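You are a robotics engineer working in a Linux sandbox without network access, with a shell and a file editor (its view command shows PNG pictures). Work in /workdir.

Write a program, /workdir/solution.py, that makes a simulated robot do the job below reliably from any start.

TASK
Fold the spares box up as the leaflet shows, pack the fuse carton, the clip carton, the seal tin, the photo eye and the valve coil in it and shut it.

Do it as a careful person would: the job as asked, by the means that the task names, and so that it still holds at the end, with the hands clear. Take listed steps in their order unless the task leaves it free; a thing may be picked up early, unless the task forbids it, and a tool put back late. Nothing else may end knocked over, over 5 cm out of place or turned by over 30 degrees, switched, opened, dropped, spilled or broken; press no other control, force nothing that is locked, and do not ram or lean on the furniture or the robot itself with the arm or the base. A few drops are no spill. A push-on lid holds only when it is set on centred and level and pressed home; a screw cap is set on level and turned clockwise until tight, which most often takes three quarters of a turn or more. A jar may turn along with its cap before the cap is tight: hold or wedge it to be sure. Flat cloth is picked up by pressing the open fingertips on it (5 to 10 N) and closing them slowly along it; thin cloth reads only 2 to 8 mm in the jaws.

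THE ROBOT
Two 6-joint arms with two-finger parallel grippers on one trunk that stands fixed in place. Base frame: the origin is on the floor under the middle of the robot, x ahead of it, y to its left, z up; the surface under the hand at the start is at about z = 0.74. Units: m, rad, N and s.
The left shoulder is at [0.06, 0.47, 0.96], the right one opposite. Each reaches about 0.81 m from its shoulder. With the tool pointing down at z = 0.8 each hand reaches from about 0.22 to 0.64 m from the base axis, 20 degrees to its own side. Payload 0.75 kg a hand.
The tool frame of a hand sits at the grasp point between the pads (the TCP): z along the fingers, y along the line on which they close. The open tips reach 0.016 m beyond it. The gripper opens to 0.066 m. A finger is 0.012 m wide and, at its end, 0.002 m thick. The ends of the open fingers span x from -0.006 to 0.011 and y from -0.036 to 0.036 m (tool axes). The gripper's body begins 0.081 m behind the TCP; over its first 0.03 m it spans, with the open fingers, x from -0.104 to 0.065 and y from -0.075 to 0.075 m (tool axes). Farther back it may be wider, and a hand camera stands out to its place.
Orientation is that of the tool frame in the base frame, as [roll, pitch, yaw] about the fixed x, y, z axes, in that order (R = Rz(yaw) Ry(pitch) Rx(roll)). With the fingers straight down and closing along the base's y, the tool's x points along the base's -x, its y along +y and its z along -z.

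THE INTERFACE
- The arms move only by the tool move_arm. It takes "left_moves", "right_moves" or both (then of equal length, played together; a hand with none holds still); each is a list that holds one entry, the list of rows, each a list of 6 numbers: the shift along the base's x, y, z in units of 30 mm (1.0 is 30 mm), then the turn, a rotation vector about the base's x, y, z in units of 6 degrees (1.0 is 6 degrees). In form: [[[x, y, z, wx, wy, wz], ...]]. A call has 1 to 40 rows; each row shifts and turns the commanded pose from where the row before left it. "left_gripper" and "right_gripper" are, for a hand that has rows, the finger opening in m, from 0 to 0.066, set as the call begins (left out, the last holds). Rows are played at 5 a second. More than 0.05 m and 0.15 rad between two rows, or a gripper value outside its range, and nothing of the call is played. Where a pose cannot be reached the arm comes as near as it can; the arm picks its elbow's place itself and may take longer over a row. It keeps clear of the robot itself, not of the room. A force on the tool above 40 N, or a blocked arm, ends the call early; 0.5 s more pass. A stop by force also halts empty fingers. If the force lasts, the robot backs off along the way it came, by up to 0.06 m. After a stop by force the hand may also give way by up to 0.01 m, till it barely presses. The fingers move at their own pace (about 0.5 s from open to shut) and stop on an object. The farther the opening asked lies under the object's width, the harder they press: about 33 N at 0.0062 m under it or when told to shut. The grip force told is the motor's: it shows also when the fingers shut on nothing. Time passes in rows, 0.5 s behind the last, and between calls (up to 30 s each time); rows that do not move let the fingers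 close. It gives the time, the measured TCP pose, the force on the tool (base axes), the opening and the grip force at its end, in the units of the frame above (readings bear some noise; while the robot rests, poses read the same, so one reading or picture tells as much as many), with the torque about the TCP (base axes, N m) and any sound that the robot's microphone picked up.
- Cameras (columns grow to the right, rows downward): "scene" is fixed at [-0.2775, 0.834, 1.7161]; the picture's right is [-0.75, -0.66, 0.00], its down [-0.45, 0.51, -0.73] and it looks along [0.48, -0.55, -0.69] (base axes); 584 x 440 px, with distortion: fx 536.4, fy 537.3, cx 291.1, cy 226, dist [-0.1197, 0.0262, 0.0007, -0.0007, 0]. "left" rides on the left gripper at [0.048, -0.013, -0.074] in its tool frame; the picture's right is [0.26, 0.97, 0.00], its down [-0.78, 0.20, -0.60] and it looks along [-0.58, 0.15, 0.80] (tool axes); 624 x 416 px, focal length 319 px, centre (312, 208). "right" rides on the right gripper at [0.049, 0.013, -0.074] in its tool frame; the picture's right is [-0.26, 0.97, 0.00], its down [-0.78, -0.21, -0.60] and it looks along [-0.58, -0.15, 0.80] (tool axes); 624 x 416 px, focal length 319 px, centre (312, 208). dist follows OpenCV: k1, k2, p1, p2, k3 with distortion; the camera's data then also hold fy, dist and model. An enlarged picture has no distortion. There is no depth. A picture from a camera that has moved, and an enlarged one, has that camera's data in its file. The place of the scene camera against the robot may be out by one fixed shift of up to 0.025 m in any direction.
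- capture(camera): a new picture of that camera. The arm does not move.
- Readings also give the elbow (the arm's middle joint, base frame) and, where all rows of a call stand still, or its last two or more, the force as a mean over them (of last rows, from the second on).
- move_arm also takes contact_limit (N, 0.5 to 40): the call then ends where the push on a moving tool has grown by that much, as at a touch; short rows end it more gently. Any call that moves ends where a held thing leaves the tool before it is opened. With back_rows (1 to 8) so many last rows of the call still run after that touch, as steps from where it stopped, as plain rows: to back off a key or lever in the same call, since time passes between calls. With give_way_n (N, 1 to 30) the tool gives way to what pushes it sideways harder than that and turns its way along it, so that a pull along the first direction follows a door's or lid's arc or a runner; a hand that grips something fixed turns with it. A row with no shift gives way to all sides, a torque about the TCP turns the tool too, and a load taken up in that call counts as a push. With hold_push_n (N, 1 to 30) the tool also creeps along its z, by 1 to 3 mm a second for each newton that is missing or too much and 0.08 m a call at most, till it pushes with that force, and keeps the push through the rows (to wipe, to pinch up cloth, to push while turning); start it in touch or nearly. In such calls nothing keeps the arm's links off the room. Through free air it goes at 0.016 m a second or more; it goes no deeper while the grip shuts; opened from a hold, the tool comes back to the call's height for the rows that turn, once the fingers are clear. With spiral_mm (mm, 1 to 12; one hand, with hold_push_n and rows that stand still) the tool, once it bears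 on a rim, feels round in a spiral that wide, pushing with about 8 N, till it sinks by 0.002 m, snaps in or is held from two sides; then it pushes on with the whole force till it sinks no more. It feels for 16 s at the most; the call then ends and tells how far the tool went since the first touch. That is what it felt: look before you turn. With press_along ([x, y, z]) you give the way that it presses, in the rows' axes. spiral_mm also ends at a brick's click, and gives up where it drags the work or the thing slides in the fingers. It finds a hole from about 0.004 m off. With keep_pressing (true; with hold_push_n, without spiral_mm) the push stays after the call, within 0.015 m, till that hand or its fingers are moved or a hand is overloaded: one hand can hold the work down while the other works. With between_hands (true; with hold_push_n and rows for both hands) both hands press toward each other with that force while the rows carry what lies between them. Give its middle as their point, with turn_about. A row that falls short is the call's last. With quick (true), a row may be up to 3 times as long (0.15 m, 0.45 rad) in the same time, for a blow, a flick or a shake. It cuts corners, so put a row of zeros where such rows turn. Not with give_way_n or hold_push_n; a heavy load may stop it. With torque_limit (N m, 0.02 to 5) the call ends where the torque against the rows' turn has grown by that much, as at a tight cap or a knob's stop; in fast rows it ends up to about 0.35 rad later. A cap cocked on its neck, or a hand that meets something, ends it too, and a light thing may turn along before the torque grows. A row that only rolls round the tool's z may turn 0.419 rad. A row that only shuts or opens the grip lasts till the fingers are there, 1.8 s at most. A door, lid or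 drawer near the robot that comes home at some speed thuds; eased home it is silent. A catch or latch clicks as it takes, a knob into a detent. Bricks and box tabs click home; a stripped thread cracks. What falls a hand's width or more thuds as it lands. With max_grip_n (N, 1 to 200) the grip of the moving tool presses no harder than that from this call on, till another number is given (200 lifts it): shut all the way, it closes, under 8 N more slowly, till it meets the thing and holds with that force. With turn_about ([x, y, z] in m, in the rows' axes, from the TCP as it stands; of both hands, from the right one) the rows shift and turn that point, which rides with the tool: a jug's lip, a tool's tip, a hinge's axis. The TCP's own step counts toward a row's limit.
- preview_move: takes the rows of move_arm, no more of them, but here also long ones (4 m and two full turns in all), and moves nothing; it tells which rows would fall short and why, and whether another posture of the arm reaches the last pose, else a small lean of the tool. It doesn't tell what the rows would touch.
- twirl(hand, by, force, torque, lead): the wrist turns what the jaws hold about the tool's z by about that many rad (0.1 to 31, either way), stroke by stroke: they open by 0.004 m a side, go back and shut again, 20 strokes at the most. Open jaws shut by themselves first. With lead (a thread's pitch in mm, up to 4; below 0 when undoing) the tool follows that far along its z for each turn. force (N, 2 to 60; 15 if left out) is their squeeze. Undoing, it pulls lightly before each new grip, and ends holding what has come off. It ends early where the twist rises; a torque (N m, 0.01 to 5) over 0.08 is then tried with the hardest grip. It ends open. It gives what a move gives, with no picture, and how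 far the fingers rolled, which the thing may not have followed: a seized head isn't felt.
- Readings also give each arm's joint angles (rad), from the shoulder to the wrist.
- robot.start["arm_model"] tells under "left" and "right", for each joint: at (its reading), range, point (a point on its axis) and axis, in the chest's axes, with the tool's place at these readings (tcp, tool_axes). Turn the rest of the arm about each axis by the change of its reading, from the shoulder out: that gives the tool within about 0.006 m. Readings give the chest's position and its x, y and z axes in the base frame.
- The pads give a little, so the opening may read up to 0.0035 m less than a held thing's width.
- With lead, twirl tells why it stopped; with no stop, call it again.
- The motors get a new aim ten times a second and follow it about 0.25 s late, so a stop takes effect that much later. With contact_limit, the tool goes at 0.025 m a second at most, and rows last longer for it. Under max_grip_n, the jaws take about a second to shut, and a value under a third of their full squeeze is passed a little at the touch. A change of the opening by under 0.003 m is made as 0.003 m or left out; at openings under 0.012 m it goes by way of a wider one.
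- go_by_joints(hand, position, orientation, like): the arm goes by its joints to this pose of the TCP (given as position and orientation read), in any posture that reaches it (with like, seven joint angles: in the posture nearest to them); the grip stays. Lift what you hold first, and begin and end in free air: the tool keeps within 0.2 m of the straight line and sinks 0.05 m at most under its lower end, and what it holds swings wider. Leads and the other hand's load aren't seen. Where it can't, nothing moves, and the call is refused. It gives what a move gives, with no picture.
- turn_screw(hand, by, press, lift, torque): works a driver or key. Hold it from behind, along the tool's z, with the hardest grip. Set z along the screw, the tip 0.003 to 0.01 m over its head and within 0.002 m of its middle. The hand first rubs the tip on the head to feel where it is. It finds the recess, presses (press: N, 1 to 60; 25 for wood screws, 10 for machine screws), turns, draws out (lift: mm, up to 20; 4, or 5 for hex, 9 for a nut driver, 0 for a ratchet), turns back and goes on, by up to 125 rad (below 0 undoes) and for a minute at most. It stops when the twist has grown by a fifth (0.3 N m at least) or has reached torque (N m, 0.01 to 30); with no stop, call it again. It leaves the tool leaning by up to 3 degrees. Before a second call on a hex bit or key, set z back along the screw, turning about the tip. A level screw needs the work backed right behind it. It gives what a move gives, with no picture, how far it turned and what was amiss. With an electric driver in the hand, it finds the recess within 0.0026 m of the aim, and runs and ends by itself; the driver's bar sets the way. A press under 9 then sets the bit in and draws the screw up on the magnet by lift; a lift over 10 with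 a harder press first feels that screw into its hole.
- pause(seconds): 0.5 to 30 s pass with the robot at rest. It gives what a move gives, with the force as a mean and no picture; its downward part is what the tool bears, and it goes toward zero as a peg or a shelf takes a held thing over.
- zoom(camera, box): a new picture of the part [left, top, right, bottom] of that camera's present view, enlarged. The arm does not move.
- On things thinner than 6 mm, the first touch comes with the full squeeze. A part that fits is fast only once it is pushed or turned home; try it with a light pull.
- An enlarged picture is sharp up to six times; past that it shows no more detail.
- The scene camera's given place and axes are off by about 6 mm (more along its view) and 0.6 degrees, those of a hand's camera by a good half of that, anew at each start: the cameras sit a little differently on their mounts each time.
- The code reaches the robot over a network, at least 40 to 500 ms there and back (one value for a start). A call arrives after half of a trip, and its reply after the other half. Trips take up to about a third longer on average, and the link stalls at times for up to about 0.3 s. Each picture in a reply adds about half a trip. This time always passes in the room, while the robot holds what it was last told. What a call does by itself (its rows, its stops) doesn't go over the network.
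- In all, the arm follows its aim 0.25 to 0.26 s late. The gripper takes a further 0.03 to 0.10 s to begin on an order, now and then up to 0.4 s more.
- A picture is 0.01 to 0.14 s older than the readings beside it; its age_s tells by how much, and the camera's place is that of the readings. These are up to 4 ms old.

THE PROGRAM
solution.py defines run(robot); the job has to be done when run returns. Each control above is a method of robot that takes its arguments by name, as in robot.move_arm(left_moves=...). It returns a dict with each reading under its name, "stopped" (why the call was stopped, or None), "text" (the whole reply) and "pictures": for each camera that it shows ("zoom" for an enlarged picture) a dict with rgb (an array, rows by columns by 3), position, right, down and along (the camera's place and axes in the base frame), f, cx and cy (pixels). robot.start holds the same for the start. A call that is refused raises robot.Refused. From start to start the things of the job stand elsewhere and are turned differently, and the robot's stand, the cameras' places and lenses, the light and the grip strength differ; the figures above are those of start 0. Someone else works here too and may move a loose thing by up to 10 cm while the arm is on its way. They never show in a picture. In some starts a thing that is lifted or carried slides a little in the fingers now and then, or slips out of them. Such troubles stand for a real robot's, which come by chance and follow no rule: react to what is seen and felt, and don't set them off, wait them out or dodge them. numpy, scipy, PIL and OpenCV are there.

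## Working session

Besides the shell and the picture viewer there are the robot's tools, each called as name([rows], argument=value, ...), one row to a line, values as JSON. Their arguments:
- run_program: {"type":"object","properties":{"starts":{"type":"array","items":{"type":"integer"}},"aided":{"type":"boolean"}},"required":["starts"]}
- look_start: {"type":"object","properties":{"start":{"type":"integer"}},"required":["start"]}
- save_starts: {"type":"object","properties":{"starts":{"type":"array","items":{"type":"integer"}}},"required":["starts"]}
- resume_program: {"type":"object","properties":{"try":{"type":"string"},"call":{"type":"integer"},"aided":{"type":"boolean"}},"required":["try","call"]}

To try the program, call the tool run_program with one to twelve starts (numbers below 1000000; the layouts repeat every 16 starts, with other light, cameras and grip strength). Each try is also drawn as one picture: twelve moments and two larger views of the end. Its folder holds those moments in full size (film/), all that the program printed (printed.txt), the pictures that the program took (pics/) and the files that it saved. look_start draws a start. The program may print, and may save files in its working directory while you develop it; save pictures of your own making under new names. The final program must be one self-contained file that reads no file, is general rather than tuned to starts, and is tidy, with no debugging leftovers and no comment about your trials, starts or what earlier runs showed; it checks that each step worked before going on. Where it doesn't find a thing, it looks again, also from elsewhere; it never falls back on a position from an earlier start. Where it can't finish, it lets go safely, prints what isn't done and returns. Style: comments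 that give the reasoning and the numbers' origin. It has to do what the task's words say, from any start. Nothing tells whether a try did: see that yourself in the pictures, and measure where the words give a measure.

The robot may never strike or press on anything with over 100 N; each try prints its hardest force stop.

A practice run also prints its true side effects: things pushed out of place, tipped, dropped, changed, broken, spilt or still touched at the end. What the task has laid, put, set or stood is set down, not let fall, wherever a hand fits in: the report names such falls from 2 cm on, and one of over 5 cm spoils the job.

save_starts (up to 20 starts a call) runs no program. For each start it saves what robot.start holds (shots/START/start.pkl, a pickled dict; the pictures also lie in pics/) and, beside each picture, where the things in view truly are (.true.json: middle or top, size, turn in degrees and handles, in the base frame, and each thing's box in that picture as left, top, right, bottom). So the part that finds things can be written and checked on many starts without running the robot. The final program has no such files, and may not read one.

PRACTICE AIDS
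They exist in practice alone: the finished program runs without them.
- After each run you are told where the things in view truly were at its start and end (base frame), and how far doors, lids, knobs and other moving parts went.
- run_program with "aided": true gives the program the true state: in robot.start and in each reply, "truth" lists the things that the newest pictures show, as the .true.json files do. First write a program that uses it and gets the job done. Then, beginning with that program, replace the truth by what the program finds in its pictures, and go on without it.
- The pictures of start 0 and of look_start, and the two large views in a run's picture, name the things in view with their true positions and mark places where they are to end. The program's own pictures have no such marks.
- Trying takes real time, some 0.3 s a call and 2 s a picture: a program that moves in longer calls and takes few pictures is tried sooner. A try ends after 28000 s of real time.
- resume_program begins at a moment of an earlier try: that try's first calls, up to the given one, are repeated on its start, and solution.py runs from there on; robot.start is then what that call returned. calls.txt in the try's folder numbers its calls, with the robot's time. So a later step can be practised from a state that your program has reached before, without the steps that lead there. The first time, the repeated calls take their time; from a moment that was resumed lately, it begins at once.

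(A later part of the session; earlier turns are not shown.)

```bash
cd /workdir; cat src/d_box.py src/e_sight.py
```

```text
# ----------------------------------------------------------------------------------- the box
# Measured on pictures of the flat blank. The box's frame has its origin under the middle of
# the base, y toward the lid and x away from the robot. Hinges lie in the middle of the card.

CARD = 3.0
SIDE_X, END_Y, EAR_Y = 96.4, 81.6, 78.2  # hinges of the sides, the end walls and the ears
TOP_Y, INNER_Y, EDGE_Y = 134.7, 141.5, 192.8  # the front wall's two further hinges, its edge
LID_Y, FLAP_Y, WING_X = 134.5, 287.6, 92.0
SIDE_HEIGHT, WING_DEPTH, FLAP_DEPTH = 53.6, 45.0, 44.4
NEAR, FAR = -1, 1
FRONT, BACK = -1, 1

Panel = namedtuple('Panel', 'parent hinge axis outline')


def side(u):
    return 'near side' if u == NEAR else 'far side'


def ear(u, v):
    return side(u).replace('side', 'front ear' if v == FRONT else 'back ear')


def wing(u):
    return side(u).replace('side', 'wing')


def blank_panels():
    def whole(*half):
        return [*half, *[(-x, y) for x, y in half[::-1]]]

    panels = {
        'base': (None, (0, 0), X, whole((SIDE_X, -END_Y), (SIDE_X, END_Y))),
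        'front wall': ('base', (0, -END_Y), -X, whole((98, -TOP_Y), (98, -END_Y))),
        'wall top': ('front wall', (0, -TOP_Y), -X, whole((94.2, -INNER_Y), (94.2, -TOP_Y))),
        'inner wall': ('wall top', (0, -INNER_Y), -X, whole((91.3, -EDGE_Y), (94.2, -INNER_Y))),
        'back wall': ('base', (0, END_Y), X, whole((96.6, END_Y), (96.6, LID_Y))),
        'lid': ('back wall', (0, LID_Y), X, whole((WING_X, LID_Y), (WING_X, FLAP_Y))),
        'flap': ('lid', (0, FLAP_Y), X, whole((87, FLAP_Y), (75.6, FLAP_Y + FLAP_DEPTH))),
    }
    for u in (NEAR, FAR):
        panels[side(u)] = ('base', (u * SIDE_X, 0), -u * Y, vec(u, 1) * [
            (SIDE_X, -EAR_Y), (150, -EAR_Y), (150, EAR_Y), (SIDE_X, EAR_Y)])
        for v in (FRONT, BACK):
            panels[ear(u, v)] = (side(u), (0, v * EAR_Y), v * X, vec(u, v) * [
                (99.5, EAR_Y), (148, EAR_Y), (148, 118), (138, 138.2), (99.5, 138.2)])
        panels[wing(u)] = ('lid', (u * WING_X, 0), -u * Y, vec(u, 1) * [
            (WING_X, 139), (110, 147), (125, 165), (137, 189.7), (137, 263), (WING_X, 279.5)])
        panels[side(u).replace('side', 'tab')] = ('inner wall', (0, 0), X, vec(u, -1) * [
            (36, EDGE_Y), (37.5, 195.8), (69.5, 195.8), (71, EDGE_Y)])
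    return {name: Panel(parent, vec(*hinge, CARD / 2), axis, np.array(outline, float))
            for name, (parent, hinge, axis, outline) in panels.items()}


PANELS = blank_panels()
HINGES = [name for name in PANELS if name != 'base' and 'tab' not in name]


def rims(outline):
    """Start, end and outward normal of each edge of a convex outline."""
    for a, b in zip(outline, np.roll(outline, -1, axis=0)):
        normal = unit(vec(b[1] - a[1], a[0] - b[0]))
        yield a, b, normal * np.sign(normal @ (a - outline.mean(axis=0)))


def panel_points(outline):
    """Points all over a panel, for keeping the hands clear of it."""
    grid = np.array(list(product(*map(np.arange, outline.min(axis=0), outline.max(axis=0), (9, 9)))))
    for a, _, normal in rims(outline):
        grid = grid[(grid - a) @ normal <= 0]
    points = np.vstack([grid] + [np.linspace(a, b, int(length(b - a) / 5) + 2) for a, b, _ in rims(outline)])
    return np.c_[points, np.full(len(points), CARD / 2)]


POINTS = {name: panel_points(panel.outline) for name, panel in PANELS.items()}


class Box:
    """Where the box lies (x, y, yaw) and how far its creases are folded."""

    def __init__(self, place, angles=None):
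        self.place = np.array(place, float)
        self.angles = dict.fromkeys(HINGES, 0.0) | (angles or {})
        # 1 with the lid to the robot's left. The blank is symmetric, so the other case is
        # the same job in a mirror.
        self.hand = 1 if np.cos(self.place[2]) > 0 else -1

    def changed(self, angles=None, place=None):
        box = Box(self.place if place is None else place, self.angles | (angles or {}))
        box.hand = self.hand
        return box

    def frame(self):
        return on_table(*self.place) @ np.diag([self.hand, 1, 1, 1])

    def point(self, p):
        return apply(self.frame(), p)

    def along(self, v):
        return self.frame()[:3, :3] @ v

    def frames(self):
        frames = {'base': self.frame()}
        for name, panel in list(PANELS.items())[1:]:
            fold = np.radians(self.angles.get(name, 0)) * panel.axis
            frames[name] = frames[panel.parent] @ turn_about(panel.hinge, fold)
        return frames

    def cloud(self):
        return np.vstack([apply(T, POINTS[name]) for name, T in self.frames().items()])


def on_lid(back, lid, r, depth=0):
    """The point r from the lid's hinge and depth to its inside, with these two creases folded."""
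    return (vec(0, END_Y, CARD / 2) + (LID_Y - END_Y) * ray(back)
            + r * ray(back + lid) + depth * ray(back + lid + 90))


def on_inner_wall(front, roll, r, share):
    """A point on the inner wall's outside; the wall top takes that share of the whole roll."""
    point = (vec(0, END_Y, CARD / 2) + (TOP_Y - END_Y) * ray(front)
             + (INNER_Y - TOP_Y) * ray(front + min(90, share * roll))
             + r * ray(front + roll) - CARD / 2 * ray(front + roll + 90))
    return point * (1, -1, 1)
# ------------------------------------------------------------------------------------- sight
# Only the hand cameras are used: they share the errors of the arms that carry them.

GOOD_SHARE = 0.65  # of an outline that has to match; the rest may lie in shade or before other things
Sighting = namedtuple('Sighting', 'arm q camera covariance share')


class View:
    """A hand camera's picture, with the table's colour taken as neutral."""

    def __init__(self, picture, arm, tint=None):
        self.arm, self.q, self.camera = arm, arm.q, arm.camera()
        self.f, self.centre = picture['f'], vec(picture['cx'], picture['cy']) - 0.5
        rgb = cv2.GaussianBlur(picture['rgb'].astype(np.float32), (0, 0), 0.7) + 4
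        self.size = vec(rgb.shape[1], rgb.shape[0])
        self.tint = table_tint(rgb) if tint is None else tint
        rgb = rgb / self.tint
        self.rgb = rgb / np.percentile(rgb.mean(axis=2), 70)  # the camera sets its own exposure
        self.light = np.log(self.rgb.mean(axis=2))
        self.warmth = np.log(rgb[..., 0] / rgb[..., 2])  # 0 on the table and 0.5 on card, even in shade

    def project(self, points):
        """Pixels of points given in the camera's frame."""
        return self.centre + self.f * points[..., :2] / np.maximum(points[..., 2:], 1)

    def rays(self, pixels):
        return np.concatenate([(pixels - self.centre) / self.f, np.ones_like(pixels[..., :1])], axis=-1)

    def ground(self, pixels, height=0):
        """Where the pixels' rays meet a level at that height."""
        rays = self.rays(pixels) @ self.camera[:3, :3].T
        return self.camera[:3, 3] + rays * (height - self.camera[2, 3]) / np.minimum(rays[..., 2:], -0.01)

    def sample(self, pixels):
        """Warmth and light at the pixels, and whether they show card or table.

        What is dark is the robot and tells nothing, nor does what lies off the picture.
        """
        at = np.moveaxis(pixels, -1, 0)[::-1]
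        warmth = map_coordinates(self.warmth, at, order=1)
        light = map_coordinates(self.light, at, order=1, cval=-9)
        # Light thrown back by the card warms the black fingers a little, and shaded card far more.
        card = (warmth > 0.22 - 0.17 * np.minimum(light, 0)) & (warmth < 1.0) & (light > -1.7)
        return warmth, light, card, (warmth < 0.17) & (light > -0.7)


def table_tint(rgb):
    """The colour of the table: the largest bright thing in view that has next to no colour."""
    pixels = rgb[::4, ::4].reshape(-1, 3)
    pixels = pixels[pixels.mean(axis=1) > np.median(pixels.mean(axis=1))]
    warmth = np.log(pixels[:, 0] / pixels[:, 2])
    tint = np.median(pixels[warmth < np.percentile(warmth, 15) + 0.08], axis=0)
    return tint / tint.mean()


def rim_points():
    """Panel number, place and outward normal of points 7 mm apart on all rims."""
    rows = []
    for k, panel in enumerate(PANELS.values()):
        for a, b, normal in rims(panel.outline):
            n = int(length(b - a) / 7)
            rows += [(k, *(a + (b - a) * (i + 0.5) / n), CARD / 2, *normal, 0) for i in range(n)]
    rows = np.array(rows)
    return rows[:, 0].astype(int), rows[:, 1:4], rows[:, 4:]


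RIM_PANEL, RIM_POINT, RIM_NORMAL = rim_points()
# Each panel as the planes that bound it: normal and distance.
FACES = [np.array([(0, 0, 1, CARD), (0, 0, -1, 0)] + [(*n, 0, n @ a) for a, _, n in rims(panel.outline)])
         for panel in PANELS.values()]


def seen_frames(box, camera):
    return inverse(camera) @ np.array(list(box.frames().values()))


def card_depth(frames, rays):
    """How far ahead of the camera each ray first meets card; infinite where it does not."""
    depth = np.full(len(rays), np.inf)
    for T, faces in zip(frames, FACES):
        normals = T[:3, :3] @ faces[:, :3].T
        slopes = rays @ normals
        crossings = (faces[:, 3] + T[:3, 3] @ normals) / np.where(slopes == 0, 1e-9, slopes)
        enter = np.where(slopes < 0, crossings, 0).max(axis=1)
        leave = np.where(slopes >= 0, crossings, np.inf).min(axis=1)
        depth = np.where(enter < leave, np.minimum(depth, enter), depth)
    return depth


class Edges:
    """The rims that a view should show: against the table (outline) or against farther card."""

    def __init__(self, view, frames):
        R, origin = frames[RIM_PANEL, :3, :3], frames[RIM_PANEL, :3, 3]
        middle = np.einsum('nij,nj->ni', R, RIM_POINT) + origin
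        outward = np.einsum('nij,nj->ni', R, RIM_NORMAL)
        # Of a rim's two corners, the one counts where a face in view meets a hidden one.
        corner = -CARD / 2 * np.sign((middle * R[:, :, 2]).sum(axis=1) * (middle * outward).sum(axis=1))
        points = middle + corner[:, None] * R[:, :, 2]
        pixels = view.project(points)
        normals = unit((view.project(points + np.cross(outward, R[:, :, 2])) - pixels)[:, ::-1] * (1, -1) + 1e-9)
        normals *= np.sign((normals * (pixels - view.project(middle - outward))).sum(axis=1))[:, None]
        keep = np.flatnonzero((points[:, 2] > 40) & (abs(pixels - view.centre) < view.size / 2 - 4).all(axis=1))
        inside, outside = (card_depth(frames, view.rays(pixels[keep] + step * normals[keep])) - points[keep, 2]
                           for step in (-0.5, 3))
        shown = (inside > -5) & (outside > 10)
        keep = keep[shown]
        self.view, self.panels, self.outline = view, RIM_PANEL[keep], np.isinf(outside[shown])
        self.points = RIM_POINT[keep] + corner[keep, None] * UP
        self.pixels, self.normals = pixels[keep], normals[keep]

    def moved(self, frames):
        """How many pixels outward the edges would lie with the panels at these frames."""
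        T = frames[self.panels]
        points = np.einsum('nij,nj->ni', T[:, :3, :3], self.points) + T[:, :3, 3]
        return ((self.view.project(points) - self.pixels) * self.normals).sum(axis=1)

    def match(self, reach):
        """Offset and strength (0 to 1) of the picture's best edge within reach of each point.

        The third result tells which points are not hidden by the robot.
        """
        steps = np.arange(-reach - 4, reach + 5)
        warmth, light, card, table = self.view.sample(
            self.pixels[:, None] + steps[:, None] * self.normals[:, None])
        outline = (warmth[:, 2:-4] - warmth[:, 4:-2]) / 0.15 * (card[:, :-6] & table[:, 6:])
        shading = abs(light[:, 2:-4] - light[:, 4:-2]) / 0.12 * (card[:, :-6] & card[:, 6:])
        edge = np.where(self.outline[:, None], outline, shading)
        k = 1 + np.argmax(edge[:, 1:-1] * (1 - 0.5 * (steps[4:-4] / reach) ** 2), axis=1)
        before, peak, after = (edge[np.arange(len(k)), k + i] for i in (-1, 0, 1))
        between = np.clip((after - before) / np.maximum(4 * peak - 2 * before - 2 * after, 1e-6), -1, 1)
        known = (card | table)[:, [reach, reach + 8]].all(axis=1)
        return steps[k + 3] + between, np.clip(peak, 0, 1) ** 2, known

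    def agreement(self):
        """For each point in plain view, how well the picture bears it out (0 to 1)."""
        offsets, strength, known = self.match(3)
        return (strength / (1 + (offsets / 2.5) ** 4))[known], self.outline[known]


def fit_edges(view, model, x, expected, spread, reaches):
    """The parameters for which the model's edges lie on the picture's, and their covariance.

    model(x) gives the panels' frames as the camera sees them. Edges are sought ever nearer.
    """
    for reach in reaches:
        edges = Edges(view, model(x))
        offsets, strength, _ = edges.match(reach)
        J = jacobian(lambda x: edges.moved(model(x)), x, spread / 1000)
        step, noise = np.zeros(len(x)), reach / 5
        for _ in range(6):
            # Neighbouring points err together, so eight of them count as one.
            weights = strength / (noise ** 2 + (offsets - J @ step) ** 2) / 8
            certainty = J.T @ (J * weights[:, None]) + np.diag(spread ** -2.0)
            step = np.linalg.solve(certainty, J.T @ (weights * offsets) - (x - expected) / spread ** 2)
        x = x + step
    return x, np.linalg.inv(certainty)


def outline_share(view, frames):
    """How much of the outline in view lies where it should; nothing if too little is in view."""
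    agreement, outline = Edges(view, frames).agreement()
    return agreement[outline].mean() if outline.sum() >= 25 else 0


def sight_blank(view, box):
    """Where the camera truly is against the flat blank."""
    def model(x):
        return seen_frames(box, view.camera @ nudge(x))

    x, covariance = fit_edges(view, model, np.zeros(6), 0, np.repeat((15, 0.06), 3), (40, 40, 24, 12, 6, 3, 2))
    camera = inverse(on_table(*box.place)) @ view.camera @ nudge(x)
    return Sighting(view.arm, view.q, camera, covariance, outline_share(view, model(x)))


def measure_box(view, box, unsure=()):
    """The box as the view shows it, starting from the expected one; or None.

    Creases that were folded before may have crept by 2 degrees. The unsure ones, just worked
    on, may stand anywhere. The calibrated camera is good to 0.5 mm and 0.1 degrees.
    """
    names = [name for name in HINGES if name in unsure or box.angles[name]]
    expected = np.r_[np.zeros(6), box.place, [box.angles[name] for name in names]]
    spread = np.r_[np.repeat((0.5, 0.002), 3), 20, 20, 0.1, [15 if name in unsure else 2 for name in names]]

    def shape(x):
        return box.changed(dict(zip(names, x[9:])), x[6:9])

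    def model(x):
        return seen_frames(shape(x), view.camera @ nudge(x[:6]))

    def score(x, k, angle):
        x = np.r_[x[:k], angle, x[k + 1:]]
        return (Edges(view, model(x)).agreement()[0] - 0.4).sum() - abs(angle - expected[k]) / 20

    x, _ = fit_edges(view, model, expected, expected, spread, (30, 16, 8, 4))
    for name in unsure:
        k = 9 + names.index(name)
        x[k] = max([x[k], *np.arange(0, expected[k] + 40, 3)], key=lambda angle: score(x, k, angle))
    x, _ = fit_edges(view, model, x, expected, spread, (5, 3, 3))
    return shape(x) if outline_share(view, model(x)) > GOOD_SHARE else None


def search_box(view, box, yaws):
    """Where a box of this shape may lie, best guess first, one for each yaw.

    The picture is laid onto the table in 4 mm cells and compared with the box's outline.
    """
    cell, corner = 4, vec(-200, -800)
    grid = corner + cell * np.indices((300, 400)).transpose(1, 2, 0)
    _, _, card, table = view.sample(view.project(apply(inverse(view.camera), np.dstack([grid, 0 * grid[..., 0]]))))
    evidence = card.astype(np.float32) - table
    lens, guesses = view.camera[:3, 3], []
    for yaw in yaws:
        shape = np.zeros((181, 181), np.uint8)
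        for name, T in box.changed(place=(*box.place[:2], yaw)).frames().items():
            points = apply(T, POINTS[name])
            points = lens + (points - lens) * lens[2] / np.maximum(lens[2] - points[:, 2:], 50)
            cells = np.rint((points[:, :2] - box.place[:2]) / cell).astype(np.int32) + 90
            cv2.fillConvexPoly(shape, cv2.convexHull(cells[:, ::-1].copy()), 1)
        pattern = 2 * shape.astype(np.float32) - cv2.dilate(shape, np.ones((13, 13)))  # card, ringed by table
        scores = cv2.matchTemplate(evidence, pattern, cv2.TM_CCORR)
        best = vec(*np.unravel_index(scores.argmax(), scores.shape))
        guesses.append((scores.max(), (*(corner + cell * (best + 90)), yaw)))
    return [place for _, place in sorted(guesses, reverse=True)]


# What an arm's calibration may be out by: joint offsets (the wrist's are the large ones),
# then shift and turn of its stand, then shift and turn of its camera.
ERROR_SPREAD = np.r_[0.012, 0.012, 0.012, 0.05, 0.05, 0.012, np.repeat((7, 0.008, 3, 0.007), 3)]


def calibration_views(arm, box, number):
    """Joint readings for views of the blank that tell most about the arm's errors."""
    random, candidates = np.random.default_rng(0), []
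    for _ in range(5000):
        target = box.point((random.uniform(-90, 90), random.uniform(-140, 260), 0))
        heading = angle_about(UP, X, target - arm.shoulder) + random.uniform(-1.5, 1.5)
        R = rotation(heading * UP) @ rotation(random.uniform(2.4, np.pi) * Y) @ rotation(random.uniform(-3, 3) * UP)
        lens = pose(R) @ arm.eye
        T = pose(R, target - random.uniform(220, 340) * lens[:3, 2] - lens[:3, 3])
        steep, free = lens[2, 2] < -0.65, T[2, 3] > 100 and 270 < T[0, 3] < box.place[0] + 50
        if steep and free and arm.ease(T) > 5:
            candidates.append(arm.solve(T))
        if len(candidates) == 70:
            break
    errors = arm.errors

    def slopes(q):
        def change(errors):
            arm.calibrate(errors)
            return twist(inverse(camera) @ arm.camera(q)) / np.repeat((1.5, 0.004), 3)

        arm.calibrate(errors)
        camera = arm.camera(q)
        return jacobian(change, errors, ERROR_SPREAD / 1000)

    gains = [J.T @ J for J in map(slopes, candidates)]
    arm.calibrate(errors)
    certainty, chosen = np.diag(ERROR_SPREAD ** -2), []
    for _ in range(min(number, len(candidates))):
        k = np.argmax([np.linalg.slogdet(certainty + gain)[1] for gain in gains])
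        certainty = certainty + gains.pop(k)
        chosen.append(candidates.pop(k))
    return sorted(chosen, key=lambda q: q[5])


def adjust(arms, sightings, place):
    """Calibrate the arms so that all sightings of the blank agree.

    Returns where the blank lies, and by how many standard deviations each sighting is off.
    """
    floor = np.diag(np.repeat((0.5, 0.0015), 3) ** 2)  # what no calibration explains: flex, reading steps
    scales = [np.linalg.cholesky(np.linalg.inv(s.covariance + floor)).T for s in sightings]
    spread = np.r_[ERROR_SPREAD, ERROR_SPREAD, 100, 100, 0.3]

    def misfit(x):
        for arm, errors in zip(arms, (x[:18], x[18:36])):
            arm.calibrate(errors)
        blank = on_table(*x[36:])
        return np.concatenate([(x - np.r_[np.zeros(36), place]) / spread] + [
            scale @ twist(inverse(blank @ s.camera) @ s.arm.camera(s.q)) for s, scale in zip(sightings, scales)])

    x = least_squares(misfit, np.r_[arms[0].errors, arms[1].errors, place],
                      loss='soft_l1', f_scale=2, x_scale=spread, ftol=1e-4).x
    return x[36:], length(misfit(x)[39:].reshape(-1, 6))


# The parts in the task's order. Size: of the coloured body, without plug or pins. Hue: in
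# degrees, None for black. Slot: x and row in the box. Three narrow parts share the right row
# and two broad ones the left, which leaves room for a finger on both sides of each.
Part = namedtuple('Part', 'name size hue slot')
PARTS = [Part('fuse carton', (56, 36, 20), 0, (0, -1)),
         Part('clip carton', (60, 40, 20), 220, (32, 1)),
         Part('seal tin', (48, 48, 19), 135, (-32, 1)),
         Part('photo eye', (48, 30, 20), 23, (48, -1)),
         Part('valve coil', (36, 30, 22), None, (-48, -1))]
Lie = namedtuple('Lie', 'pose size')  # the pose's origin is under the part's middle, x along it
AROUND = np.array([(cosd(a), sind(a)) for a in range(0, 360, 15)])


def is_round(size):
    return size[0] == size[1]


def corners(size):
    outline = AROUND if is_round(size) else product((-1, 1), repeat=2)
    return np.array([(x / 2, y / 2, z) for x, y in outline for z in (0, 1)]) * size


def colour_mask(view, hue):
    hues, saturation, value = cv2.split(cv2.cvtColor(view.rgb.astype(np.float32), cv2.COLOR_RGB2HSV))
    if hue is None:
        return (value < 0.55) & (saturation * value < 0.12)
    # Red and orange lie near each other and near the card's hue of 32, but card is paler.
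    spread, least = (11, 0.6) if hue == 23 else (11, 0.4) if hue == 0 else (30, 0.28)
    return (abs((hues - hue + 180) % 360 - 180) < spread) & (saturation > least) & (value > 0.1)


def measure_part(view, part):
    """How the part lies, from the blob of its colour whose hull fits its shape; or None."""
    mask = cv2.morphologyEx(colour_mask(view, part.hue).astype(np.uint8), cv2.MORPH_CLOSE, np.ones((3, 3)))
    to_camera, (long, broad, high) = inverse(view.camera), part.size
    best, lie = 1.8, None  # a blurred edge is off by up to 1 mm; a partly hidden part by more
    for contour in cv2.findContours(mask, cv2.RETR_EXTERNAL, cv2.CHAIN_APPROX_SIMPLE)[0]:
        hull = cv2.convexHull(contour)[:, 0].astype(float)
        middle = view.ground((hull.min(axis=0) + hull.max(axis=0)) / 2, high / 2)
        pixel = apply(to_camera, middle)[2] / view.f
        extent = np.ptp(hull, axis=0).max() * pixel
        within_reach = 170 < middle[0] < 760 and abs(middle[1]) < 660
        if not (within_reach and broad < extent < 2.2 * long and 0 < hull.min() and (hull < view.size - 1).all()):
            continue
        support = (hull @ AROUND.T).max(axis=0)
        # A part that has fallen may lie on its side; that has to fit clearly better.
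        for size, handicap in ((part.size, 0), ((long, high, broad), 0.5)):
            def misfit(x, points=corners(size)):
                pixels = view.project(apply(to_camera @ on_table(*x), points))
                return ((pixels @ AROUND.T).max(axis=0) - support) * pixel

            for yaw in (0, 0.8, 1.6, 2.4):
                x = least_squares(misfit, (*middle[:2], yaw), x_scale=(1, 1, 0.05), ftol=1e-3, max_nfev=15).x
                error = np.sqrt(np.mean(misfit(x) ** 2)) + handicap
                if error < best:
                    best, lie = error, Lie(on_table(*x), size)
    return lie
```

```bash
cd /workdir; cat src/f_bench.py
```

```text
# --------------------------------------------------------------------------------- the bench

MIDDLE_X = 375.0  # both arms reach all of the box here, and the hands clear the robot's platform
PIN_FORCE = 18.0  # more than the crease's moment asks, yet safely under the robot's force stop


def finger_pose(box, tip, z, closing, width, camera):
    """One fingertip at tip and the other that far along the closing line; all in box axes."""
    closing = unit(box.along(closing))
    x = cross(closing, box.along(z))
    R = tool_axes(cross(x, closing), x * np.sign(x @ box.along(camera)))
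    return tip_at(box.point(tip) + closing * width / 2, R)


def leaning_pose(box, arm, tip, z, closing, width, camera, toward, least=0):
    """The same, with the wrist leant about the closing line as far as the arm's reach asks."""
    def at(lean):
        return finger_pose(box, tip, unit(z) * cosd(lean) - toward * sind(lean), closing, width, camera)

    leans = np.arange(least, 46, 5)
    return at(np.interp(20 - REACH, [-arm.span(at(lean)) for lean in leans], leans))


def grip_pose(box, tip, z, camera):
    """The middle between the fingertips at tip; all in box axes."""
    R = tool_axes(box.along(z), box.along(camera))
    return pose(R, box.point(tip) - R @ TIP)


def pressing_pose(arm, point, tilt, swing=0, roll=0):
    """Shut fingertips on the point, with the wrist tilted toward the arm's shoulder."""
    away = rotation(swing * UP) @ unit((point - arm.shoulder) * (1, 1, 0))
    R = tool_axes(away * sind(tilt) - UP * cosd(tilt), cross(UP, away))
    return tip_at(point, R @ rotation(roll * UP))


def viewing_pose(arm, target, heading, slant, distance):
    """The target shows 15 degrees above the picture's middle, where no finger hides it."""
    sight = heading * sind(slant) - UP * cosd(slant)
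    R = tool_axes(sight, -heading) @ tool_axes(arm.mount[:3, :3] @ vec(0, -sind(15), cosd(15)), X).T
    return pose(R, target - distance * sight - R @ arm.mount[:3, 3])


class Bench(Rig):
    """What is known of the box and the parts, and the moves that all steps share."""

    def __init__(self, robot):
        super().__init__(robot)
        self.box = None
        self.near_x = None  # where a panel's edge is put to be pinched from the robot's side
        self.lies = {}  # how each part lay when it was last seen
        self.tints = {}
        self.pins = {}  # for an arm that pins the box, the step that it does so for

    def arm_at(self, end):
        """The arm on the side of the box's FRONT or BACK."""
        return self.left if end * self.box.hand > 0 else self.right

    def other(self, arm):
        return self.right if arm is self.left else self.left

    # ---- getting about

    def way_out(self, arm, q):
        """Up until the box is cleared, then toward the arm's own side; the wrist stays as it is."""
        start = arm.tool(q)[:3, 3]
        top = self.box.cloud()[:, 2].max() if self.box else 0
        rise = max(0, max(120, top + 45) - start[2])
        aside = arm.side * 80 * np.clip((250 - arm.side * start[1]) / 150, 0, 1) * Y
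        shares = np.linspace(0, 1, int(rise / 25) + 2)[1:] ** 1.4  # setting off gently
        shifts = [*np.outer(shares, rise * UP), rise * UP + aside / 2, rise * UP + aside]
        return [q := arm.carry(q, start + shift) for shift in shifts]

    def travel(self, arm, T, width):
        self.pins.pop(arm, None)
        goal, = arm.follow([T])
        up, down = self.way_out(arm, arm.aim), self.way_out(arm, goal)[::-1]
        path = arm.glide(up[-1], down[0]) + down[1:] + [goal]
        if arm.aimed()[2, 3] > 200:
            path = arm.glide(arm.aim, down[0]) + down[1:] + [goal]
        elif abs(width - arm.width) > 3:  # the fingers move only once they are clear
            self.play({arm: up}, take_up=False)
        else:
            path = up + path
        self.play({arm: path}, {arm: width}, take_up=False, max_grip_n=200)

    def withdraw(self, *arms):
        """Hands that are near the box go up and to their own sides."""
        near = [arm for arm in arms if arm.aimed()[2, 3] < 115 or arm.side * arm.aimed()[1, 3] < 170]
        for arm in near:
            self.pins.pop(arm, None)
        if near:
            self.play({arm: self.way_out(arm, arm.aim) for arm in near}, take_up=False)

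    def park(self, arm):
        self.travel(arm, pose(tool_axes(-UP, -X), (320, arm.side * 400, 260)), OPEN)

    def make_room(self, arm, poses):
        """Get the arm off the box and out of the way of these poses of the other hand."""
        self.withdraw(arm)
        if min(clearance(T, OPEN, hand_points(arm.aimed(), OPEN)) for T in poses) < 25:
            self.park(arm)

    def let_go(self):
        """From any state: stop pushing, loosen the fingers, back off along them, withdraw."""
        self.pins.clear()
        for arm in self.arms:
            if arm.tool()[2, 3] < 200:
                self.play({arm: [arm.q]}, push={arm: np.zeros(3)})
                loose = {arm: arm.width + 8} if arm.width > 1 else None
                away = arm.carry(arm.q, backed(arm.tool(), 40)[:3, 3])
                self.play({arm: [arm.q] * 2 + arm.glide(arm.q, away)}, loose, {arm: np.zeros(3)}, max_grip_n=200)
        self.withdraw(*self.arms)

    # ---- looking

    def view(self, arm):
        view = View(self.photograph(arm), arm, self.tints.get(arm))
        self.tints[arm] = view.tint  # from the first picture, which shows mostly table
        return view

    def views(self, arm, target, heading, distance):
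        """Pictures of the target, each from another side."""
        other = self.other(arm)
        obstacles = np.vstack([hand_points(other.aimed(), other.width)] + ([self.box.cloud()] if self.box else []))
        for turn in (0, 0.6, -0.6, 1.2, -1.2):
            for slant in (25, 15, 5, 35, 45):
                T = viewing_pose(arm, target, rotation(turn * UP) @ heading, slant, distance)
                if T[0, 3] > 215 and arm.ease(T) > 0 and clearance(T, OPEN, obstacles) > 25:
                    self.travel(arm, T, OPEN)
                    yield self.view(arm)
                    break

    def see(self, end, y, expected=None):
        """Measure the box about that y, with the arm at that end. expected: creases just worked."""
        arm, expected = self.arm_at(end), expected or {}
        self.box = box = self.box.changed(expected)
        for view in self.views(arm, box.point((0, y, 20)), -arm.side * Y, 320):
            found = measure_box(view, box, expected)
            if not found:  # it may have been moved
                place = search_box(view, box, box.place[2] + np.radians(np.arange(-30, 31, 5)))[0]
                found = measure_box(view, box.changed(place=place), expected)
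            if found:
                self.box = found
                return
        raise Trouble('the box is not to be made out')

    def find_blank(self):
        for arm, x, y in ((self.left, 420, 30), (self.right, 420, -30), (self.left, 420, 200), (self.right, 420, -200)):
            for view in self.views(arm, vec(x, y, 0), X, 400):
                # The blank looks much the same end for end, so both ways round are tried.
                boxes = [Box(search_box(view, Box((x, y, 0)), np.radians(np.arange(start, start + 180, 5)))[0])
                         for start in (-90, 90)]
                sighting, box = max(((sight_blank(view, box), box) for box in boxes), key=lambda s: s[0].share)
                if sighting.share > GOOD_SHARE:
                    self.box = box
                    return sighting
            self.park(arm)
        raise Trouble('the blank is not to be found')

    def calibrate(self):
        """The first arm looks again at the end, which shows whether the blank has lain still."""
        for arm in sorted(self.arms, key=lambda arm: -arm.side * arm.tool()[1, 3]):
            self.park(arm)
            self.view(arm)
        for _ in range(3):
            sightings = [self.find_blank()]
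            first, guess = sightings[0].arm, self.box.place
            for arm, number in ((first, 7), (self.other(first), 8), (first, 1)):
                for q in calibration_views(arm, self.box, number):
                    self.play({arm: arm.glide(arm.aim, q) + [q]}, take_up=False)
                    sighting = sight_blank(self.view(arm), self.box)
                    if sighting.share > GOOD_SHARE:
                        sightings.append(sighting)
                    place, misfits = adjust(self.arms, sightings, guess)
                    self.box = Box(place)
                self.park(arm)
            if len(sightings) >= 13 and sightings[-1].arm is first and misfits.max() < 8:
                # The blank was laid where the table bears it and nothing is in its way.
                self.near_x = np.clip(place[0] - 150, 255, 275)
                return
        raise Trouble('the views of the blank do not agree')

    # ---- pinning and moving the box

    def pinning_pose(self, arm, box, spots, hands, panel, folds):
        """The pose to press on one of the spots that leaves most room to the other hand's poses."""
        obstacles = np.vstack([hand_points(T, OPEN) for T in hands] + [box.changed(f).cloud() for f in [{}, *folds]])
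        obstacles = obstacles[obstacles[:, 2] > 8][::2]
        best, chosen = -10, None
        for spot, tilt, swing, roll in product(spots, range(8, 49, 8), (0, -0.5, 0.5), (0, -1, 1, -2, 2)):
            T = pressing_pose(arm, box.point((*spot, CARD)), tilt, swing, roll)
            margin = arm.ease(T) - abs(roll) / 2
            if margin > best:
                body = apply(T, BODY_POINTS)
                margin = min(margin, body[:, 2].min(), body[:, 0].min() - ROBOT_FRONT)
            if margin > best:
                margin = min(margin, clearance(T, 0, obstacles) - 5)
            if margin > best:
                best, chosen = margin, T
        if chosen is None:
            raise Trouble(f'there is no room to pin the {panel}')
        return chosen

    def press(self, arm, T, force):
        self.travel(arm, lifted(T, 12), 0)
        self.settle(arm, 3)
        arm.touch = TIP
        path = arm.line(lifted(T, 1), 5)
        self.play({arm: path + path[-1:]}, push={arm: np.outer((0, 0.5, 1), -force * UP)})

    def drag(self, steps, force):
        """Pressing hands take the box along; the table holds back with 0.3 of their push."""
        pull = {arm: 0.3 * force * unit(poses[-1][:3, 3] - arm.aimed()[:3, 3] + 1e-6) for arm, poses in steps.items()}
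        self.play({arm: arm.follow(poses) for arm, poses in steps.items()},
                  push={arm: pull[arm] - force * UP for arm in steps})

    def square(self, goal):
        """Both hands press the blank, on base and lid, and bring it to the goal."""
        start = self.box.place
        spots = {self.arm_at(FRONT): (0, -30, CARD), self.arm_at(BACK): (0, 200, CARD)}

        def pressing(arm, share):
            point = self.box.changed(place=start + share * (goal - start)).point(spots[arm])
            tilts = np.arange(5, 61, 5)
            spans = [-arm.span(pressing_pose(arm, point, tilt)) for tilt in tilts]
            return pressing_pose(arm, point, np.interp(45 - REACH, spans, tilts))

        for arm in self.arms:
            self.park(arm)
        for arm in spots:
            self.press(arm, pressing(arm, 0), 10)
        rows = int(max(length(difference(pressing(arm, 0), pressing(arm, 1))[:3]) for arm in spots) / 8) + 2
        self.drag({arm: [lifted(pressing(arm, (k + 1) / rows), 1) for k in range(rows)] for arm in spots}, 11)
        self.box = self.box.changed(place=goal)
        self.withdraw(*self.arms)
        self.see(FRONT, -60)

    def squared_place(self, x, y):
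        """The place at x and y, square to the robot; y counts toward the lid."""
        return vec(x, y * self.box.hand, np.pi * np.round(self.box.place[2] / np.pi))

    def set_up(self, step, end, look_at, x, y, spots, hands, panel='base', folds=(), turned=6):
        """Bring the box to x, y for the arm at that end to work on, and pin it with the other.

        hands(box) gives poses of the working hand, and folds are states of the box, that the
        pinning hand has to keep clear of.
        """
        worker, arm, goal = self.arm_at(end), self.arm_at(-end), self.squared_place(x, y)
        for _ in range(3):
            askew = abs(self.box.place[2] - goal[2]) > np.radians(turned)
            shift = np.r_[goal[:2] - self.box.place[:2], 0]
            if not askew and self.pins.get(arm) != step:
                there = self.box.changed(place=(*goal[:2], self.box.place[2]))
                T = shifted(self.pinning_pose(arm, there, spots, hands(there), panel, folds), -shift)
                askew = arm.ease(T) < -10
                if not askew:
                    self.make_room(worker, [lifted(T, 120), T, shifted(T, shift)])
                    self.press(arm, T, PIN_FORCE)
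                    self.pins[arm] = step
            elif not askew and length(shift) < 12:
                return
            if askew:
                self.square(goal)
                continue
            if length(shift) > 6:
                before = arm.tool()
                self.drag({arm: [shifted(arm.aimed(), t * shift) for t in np.linspace(0, 1, int(length(shift) / 10) + 2)]}, 12)
                self.play({arm: [arm.aim]}, push={arm: -PIN_FORCE * UP}, take_up=False)
                self.box = self.box.changed(place=self.box.place + difference(before, arm.tool())[:3] * (1, 1, 0))
            self.see(end, look_at)
        if self.pins.get(arm) != step:
            raise Trouble('the box does not come into place')

    def until(self, done, step, tries, look_again=None):
        """Repeat a step, which begins from whatever state it finds, until its work is done."""
        reason = 'it springs back'
        for attempt in range(tries):
            if done():
                return
            try:
                step(attempt)
            except Trouble as trouble:
                reason = str(trouble)
                self.let_go()
                look_again() if look_again else self.see(FRONT, -60)
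        if not done():
            raise Trouble(reason)
```

```bash
cd /workdir; cat src/g_fold.py
```

```text
# ----------------------------------------------------------------------------------- folding

KEPT = 0.595  # share of the held angle that a crease keeps after HOLD seconds
HOLD = 6.5
LIFTED = 4.5  # an edge this high lets a fingertip under it
# Press and squeeze (N) and tilt of the fingertips' line, for one pinch after another. The
# press must hold the inner tip in place by friction while the squeeze holds the edge.
PINCHES = [(22, 10, 0), (24, 12, -0.6), (24, 12, 0.6), (24, 14, 0)]

# A panel that lies flat, in box axes: a point of its hinge, the ways out to its edge and along
# the hinge toward the working arm, its depth, the side for the hand's camera.
Flat = namedtuple('Flat', 'hinge out along depth camera')


def pinch_pose(box, arm, flat, inner, turn, width):
    return leaning_pose(box, arm, inner, flat.out * sind(turn) - UP * cosd(turn),
                        flat.out * cosd(turn) + UP * sind(turn), width, flat.camera, flat.along)


def pinch(bench, arm, flat, turn, attempt):
    """Raise a flat panel's edge, under which no finger fits yet.

    One fingertip presses just inside the crease, the other stands on the table against the
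    edge. The hand squeezes the panel between them and rolls about the inner tip.
    """
    box, out = bench.box, flat.out
    press, squeeze, rock = PINCHES[attempt % len(PINCHES)]
    width = min(OPEN, flat.depth + 13)
    level = rock - np.degrees(CARD / width)  # the outer tip stands lower by the card's thickness
    inner = flat.hinge + out * (flat.depth + 5 - width) + (CARD + 0.5) * UP

    def push(down):
        return -down * UP - 4 * box.along(out)  # the inward 4 N keep the outer tip at the edge

    bench.travel(arm, pinch_pose(box, arm, flat, inner + 8 * UP, level, width), width)
    bench.settle(arm, 1)
    arm.touch = TIP
    path = arm.line(pinch_pose(box, arm, flat, inner, level, width), 4)
    bench.play({arm: path + path[-1:]}, push={arm: np.outer((0, 0.35, 0.7, 1), -5 * UP)})
    inner = inner - 7 * out
    bench.play({arm: arm.line(pinch_pose(box, arm, flat, inner, level, width), 4)}, push={arm: push(5)})
    bench.play({arm: [arm.aim] * 2}, push={arm: [push(0.6 * press), push(press)]}, take_up=False)
    bench.squeeze(arm, width - 20, squeeze, push={arm: push(press)})

    held = arm.width
    inner = inner + out * (width - held) / 2
    arm.touch = apply(inverse(pinch_pose(box, arm, flat, inner, level, held)), box.point(inner))
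    steps = int(turn / 4.5)
    for k, angle in enumerate(np.linspace(0, turn, steps + 1)[1:], 1):
        x, z = held + 2 - flat.depth * (1 - cosd(angle)), flat.depth * sind(angle)  # from tip to edge
        roll = level + np.degrees(np.arctan2(z, x))
        T = pinch_pose(box, arm, flat, inner, roll, np.hypot(x, z) - 2)
        bench.play({arm: arm.follow([T])}, push={arm: push(press + 6)}, max_grip_n=squeeze + min(4, angle / 4))
        press -= max(0, arm.force[2] - 27)  # well under the force stop
        if arm.width < held - 12:  # the edge has slipped off; what it gained so far is kept
            break
        if k in (steps // 2, steps - 2, steps):
            bench.pause(2.5)
    # The press comes off first, and the fingers open before they roll back.
    bench.play({arm: arm.follow([lifted(T, 1), lifted(T, 3)])}, take_up=False, learn=False)
    back = [pinch_pose(box, arm, flat, inner + height * UP, share * roll, width)
            for share, height in ((1, 6), (1, 8), (0.7, 10), (0.4, 12), (0, 14))]
    bench.play({arm: arm.follow(back)}, {arm: width}, max_grip_n=200)


def sweep_pose(box, arm, flat, angle, tilt, off=0):
    """The open hand's outer finger behind the panel, its tip 12 mm past the edge."""
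    out = flat.out
    outward, inside = out * cosd(angle) + UP * sind(angle), UP * cosd(angle) - out * sind(angle)
    edge = flat.hinge + CARD / 2 * (UP - inside) + flat.depth * outward
    pad = tilt + 6  # the pads lean back by 6 degrees
    tip = edge - 12 * (out * sind(pad) + UP * cosd(pad) if angle < 90 - pad else outward)
    tip[2] = max(tip[2], 2.5)
    return leaning_pose(box, arm, tip + off * out, -out * sind(tilt) - UP * cosd(tilt),
                        UP * sind(tilt) - out * cosd(tilt), OPEN, flat.camera, flat.along, 5)


def sweep(bench, arm, flat, start, end, tilt):
    """Push a raised panel over to the angle end, hold it there and let it come back gently."""
    box = bench.box

    def poses(angles, off=0):
        return [sweep_pose(box, arm, flat, angle, tilt, off) for angle in angles]

    bench.travel(arm, *poses([start], 8), OPEN)
    bench.go(arm, *poses([start], 4), within=2)
    arm.touch = apply(inverse(*poses([90])), box.point(flat.hinge + (flat.depth - 12) * UP))
    angles = np.linspace(start, end, int((end - start) / 7) + 2)
    # The crease takes 4 N at the edge, and it takes as much again to wedge the finger under.
    forces = [box.along(4 * UP * cosd(a) - 4 * flat.out * (sind(a) + max(0, 1 - a / 60))) for a in angles]
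    bench.play({arm: arm.follow(poses(angles))}, push={arm: forces})
    bench.pause(HOLD)
    bench.play({arm: arm.follow(poses(np.linspace(end, 0.45 * end, 7)))}, learn=False)


def fold_flat(bench, name, flat, end, place, spots, panel, stands, tilt=8):
    """Fold a flat panel until it stands within the range given; the arm at that end works."""
    arm, look_at = bench.arm_at(end), flat.hinge[1] + 15 * end
    held = [min(160, (stands[0] + 6) / KEPT)]
    pinches = count()

    def hands(box):
        inner = flat.hinge - 12 * flat.out + CARD * UP
        return ([sweep_pose(box, arm, flat, angle, tilt) for angle in np.linspace(15, held[0], 5)]
                + [pinch_pose(box, arm, flat, inner + height * UP, 29, OPEN) for height in (0, 10)])

    def step(_):
        bench.set_up(name, end, look_at, *place, spots, hands, panel, [{name: 90}, {name: held[0]}])
        angle = bench.box.angles[name]
        if flat.depth * sind(angle) < LIFTED:
            pinch(bench, arm, flat, 36, next(pinches))
            bench.see(end, look_at, {name: 8})
            return
        sweep(bench, arm, flat, angle, held[-1], tilt)
        bench.see(end, look_at, {name: KEPT * held[-1]})
        short = stands[0] + 3 - bench.box.angles[name]
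        held.append(held[-1] + np.clip(short / KEPT, 0, 6) * (short < 30))

    bench.until(lambda: bench.box.angles[name] >= stands[0], step, 9)


def edge_place(bench, u, reach):
    """The x of the box that puts an edge that far from its middle where it can be pinched."""
    return bench.near_x + reach if u == NEAR else 510 - reach


def fold_side(bench, u):
    flat = Flat(vec(u * SIDE_X, -55, 0), u * X, -Y, SIDE_HEIGHT, -Y)
    spots = [(u * x, y) for x in (-10, 15, 40) for y in (45, 62)]
    fold_flat(bench, side(u), flat, FRONT, (edge_place(bench, u, SIDE_X + SIDE_HEIGHT), -35), spots, 'base', (84, 95))


def fold_wing(bench, u):
    flat = Flat(vec(u * WING_X, 253, 0), u * X, Y, WING_DEPTH, u * Y)
    spots = [(u * x, y) for x in (-15, 5, 25) for y in (165, 178)]
    fold_flat(bench, wing(u), flat, BACK, (edge_place(bench, u, WING_X + WING_DEPTH), -60), spots, 'lid', (89, 100))


def fold_flap(bench):
    """Short of square, so that it later springs against the front wall and holds the lid shut."""
    flat = Flat(vec(0, FLAP_Y, 0), Y, -X, FLAP_DEPTH, -X)
    spots = [(x, y) for x in (-45, -20, 0, 20, 45) for y in (160, 172)]
    fold_flat(bench, 'flap', flat, BACK, (360, -60), spots, 'lid', (68, 84), tilt=25)


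def ear_pose(box, u, v, flip, angle, stand, height=28):
    """Fingers from above on both faces of an ear, 46 mm from its hinge; stand: the side's angle."""
    up = u * X * cosd(stand) + UP * sind(stand)
    outward = v * Y * cosd(angle) + (UP * cosd(stand) - u * X * sind(stand)) * sind(angle)
    return grip_pose(box, vec(u * SIDE_X, v * EAR_Y, CARD / 2) + height * up + 46 * outward, -up, flip * outward)


def fold_ear(bench, u, v):
    """An ear is gripped and turned by the wrist, as a mere push would bend its side instead."""
    name, arm, held = ear(u, v), bench.arm_at(v), 152

    def flip(box, u):
        return max((1, -1), key=lambda f: min(arm.ease(ear_pose(box, u, v, f, a, 89)) for a in (0, held)))

    def hands(box):
        return [ear_pose(box, k, v, flip(box, k), a, 85) for k in (NEAR, FAR) for a in (0, 50, 100, held)]

    def step(attempt):
        spots = [(x, -v * y) for x in (-25, 0, 25) for y in (45, 65, 95)]
        bench.set_up(('ears', v), v, 80 * v, 360, 32 if v == BACK else -52, spots, hands)
        box = bench.box
        start, stand, way, end = max(0, box.angles[name]), box.angles[side(u)], flip(box, u), held + 4 * attempt

        def at(angle, stand=89, height=28):  # the side is kept square: bent outward, it would stay so
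            return ear_pose(box, u, v, way, angle, stand, height)

        bench.travel(arm, at(start, stand, 62), 40)
        bench.go(arm, at(start, stand), within=2)
        bench.squeeze(arm, 0, 15)
        bench.play({arm: arm.follow([at(a, np.interp(a - start, (0, 20), (stand, 89)))
                                     for a in np.linspace(start, end, 22)])})
        bench.settle(arm, 2, 2)
        bench.pause(HOLD + 0.5)
        bench.play({arm: arm.follow([at(a) for a in np.linspace(end, KEPT * end, 9)])})
        bench.play({arm: [arm.aim] + arm.line(at(KEPT * end, height=62))}, {arm: 20}, max_grip_n=200)
        bench.see(v, 80 * v, {name: KEPT * end, side(u): stand})

    bench.until(lambda: bench.box.angles[name] > 78, step, 3)


INNER_WALL = Flat(vec(0, 55 - EDGE_Y, 0), -Y, -X, 55, -X)  # bends at both creases of the wall top
FRONT_CREASES = ('front wall', 'wall top', 'inner wall')


def front_state(box):
    """The front wall's angle, and the roll of the inner wall against it."""
    front, top, inner = (box.angles[name] for name in FRONT_CREASES)
    return front, top + inner


def front_angles(front, roll):
    return dict(zip(FRONT_CREASES, (front, roll / 2, roll / 2)))


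def front_ray(angle):
    return ray(angle) * (1, -1, 1)


def raise_pose(box, arm, front, roll, off=0):
    """The outer finger behind the inner wall's edge. It lies flat at first, to lift the edge."""
    tilt = np.interp(front + roll, (50, 130), (38, 8))
    tip = on_inner_wall(front, roll, EDGE_Y - INNER_Y, 0.45) - 12 * front_ray(max(front + roll, 84 - tilt))
    tip[2] = max(tip[2], 2.5)
    return leaning_pose(box, arm, tip - off * Y, -front_ray(90 - tilt), -front_ray(-tilt), OPEN, -X, -X)


def roll_pose(box, arm, front, roll, tilt, width, off=0):
    """The leading finger on the inner wall, the other outside the front wall."""
    closing = front_ray(180 - tilt)
    lead = on_inner_wall(front, roll, 39, 0.62) - off * Y
    return leaning_pose(box, arm, lead - width * closing, -front_ray(90 - tilt), closing, width, -X, -X)


def raise_front(bench, arm):
    """Crease all three hinges of the front wall in one arc, far enough to get a finger over it."""
    box = bench.box
    way = [(15, 27), (35, 32), (55, 38), (66, 48), (70, 60), (72, 72), (72, 84), (72, 95)]
    start = np.maximum(front_state(box), 0)
    way = [start] + [state for state in way if state[0] > start[0] + 5 or state == way[-1]]
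    bench.travel(arm, raise_pose(box, arm, *start, 18), OPEN)
    bench.settle(arm, 2)
    bench.go(arm, raise_pose(box, arm, *start), within=2)
    arm.touch = TIP
    for a, b in zip(way, way[1:]):
        states = np.linspace(a, b, 5)[1:]
        forces = [box.along(2 * front_ray(front + roll + 90) + 2 * Y * max(0, 1 - front / 40)) for front, roll in states]
        bench.play({arm: arm.follow([raise_pose(box, arm, *state) for state in states])}, push={arm: forces})
        bench.pause(1.5)
    bench.pause(5)
    bench.play({arm: arm.follow([raise_pose(box, arm, *s) for s in np.linspace(way[-1], (40, 45), 6)])}, learn=False)


def roll_front(bench, arm):
    """Stand the front wall against the ears, roll the inner wall over them and lock its tabs."""
    box = bench.box
    front, roll = front_state(box)
    # Roll, tilt of the hand, and play left to the outer finger, which keeps the wall upright.
    way = [(48, 50, 6), (60, 47, 4), (75, 36, 2), (90, 23, 1), (105, 12, 0), (120, 2, 0), (135, -4, 0),
           (150, -7, 0), (165, -10, 1)]
    tilt = np.interp(front + roll - 52, *np.array(way).T[:2])
    bench.travel(arm, roll_pose(box, arm, front, roll, tilt, 60, 14), 60)
    bench.settle(arm, 2)
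    tilts = np.linspace(tilt, np.interp(roll, *np.array(way).T[:2]), 8)
    bench.play({arm: arm.follow([roll_pose(box, arm, f, roll + 2, t, 60)
                                 for f, t in zip(np.linspace(front, 86, 8), tilts)])})
    for angle, tilt, play in (state for state in way if state[0] > roll + 5):
        width = min(OPEN, (on_inner_wall(90, angle, 39, 0.62)[1] + END_Y + CARD / 2 + play) / cosd(tilt))
        bench.go(arm, roll_pose(box, arm, 90, angle, tilt, width), 6, width)
    # The tabs drag over the base, so the wall has to rise by their length as the fingers shut.
    for _ in range(5):
        bench.go(arm, shifted(arm.tool(), box.along((0, -1, 2))), width=0, learn=False)
        if arm.width < 12:
            break
    bench.squeeze(arm, 0, 16)
    top, clicks = arm.aimed(), bench.clicks
    for depth in (3, 6, 9, 12):
        bench.go(arm, lifted(top, -depth), learn=False, max_grip_n=16)
        if bench.clicks >= clicks + 2:
            break
    bench.go(arm, arm.tool(), learn=False)
    bench.squeeze(arm, 30, 200)


def fold_front(bench):
    arm, pinches = bench.arm_at(FRONT), count()

    def hands(box):
        return ([raise_pose(box, arm, 72, 58), pinch_pose(box, arm, INNER_WALL, vec(0, -129, CARD), 42, OPEN)]
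                + [roll_pose(box, arm, 90, *state) for state in ((75, 36, 50), (105, 12, 45), (150, -7, 30))])

    def step(_):
        bench.set_up('front wall', FRONT, -110, 370, -20, list(product((-15, 0, 15), (20, 35, 50))), hands)
        front, roll = front_state(bench.box)
        if on_inner_wall(front, roll, EDGE_Y - INNER_Y, 0.5)[2] < LIFTED:
            pinch(bench, arm, INNER_WALL, 50, next(pinches))
            bench.see(FRONT, -130, front_angles(1, 8))
        elif front < 35 or roll < 32:
            raise_front(bench, arm)
            bench.see(FRONT, -110, front_angles(52, 46))
        else:
            clicks = bench.clicks
            roll_front(bench, arm)
            bench.see(FRONT, -80, front_angles(90, 180) if bench.clicks > clicks else front_angles(55, 105))

    def locked():  # nothing but its tabs would keep the inner wall rolled this far
        front, roll = front_state(bench.box)
        return front > 80 and roll > 160

    bench.until(locked, step, 10)
```

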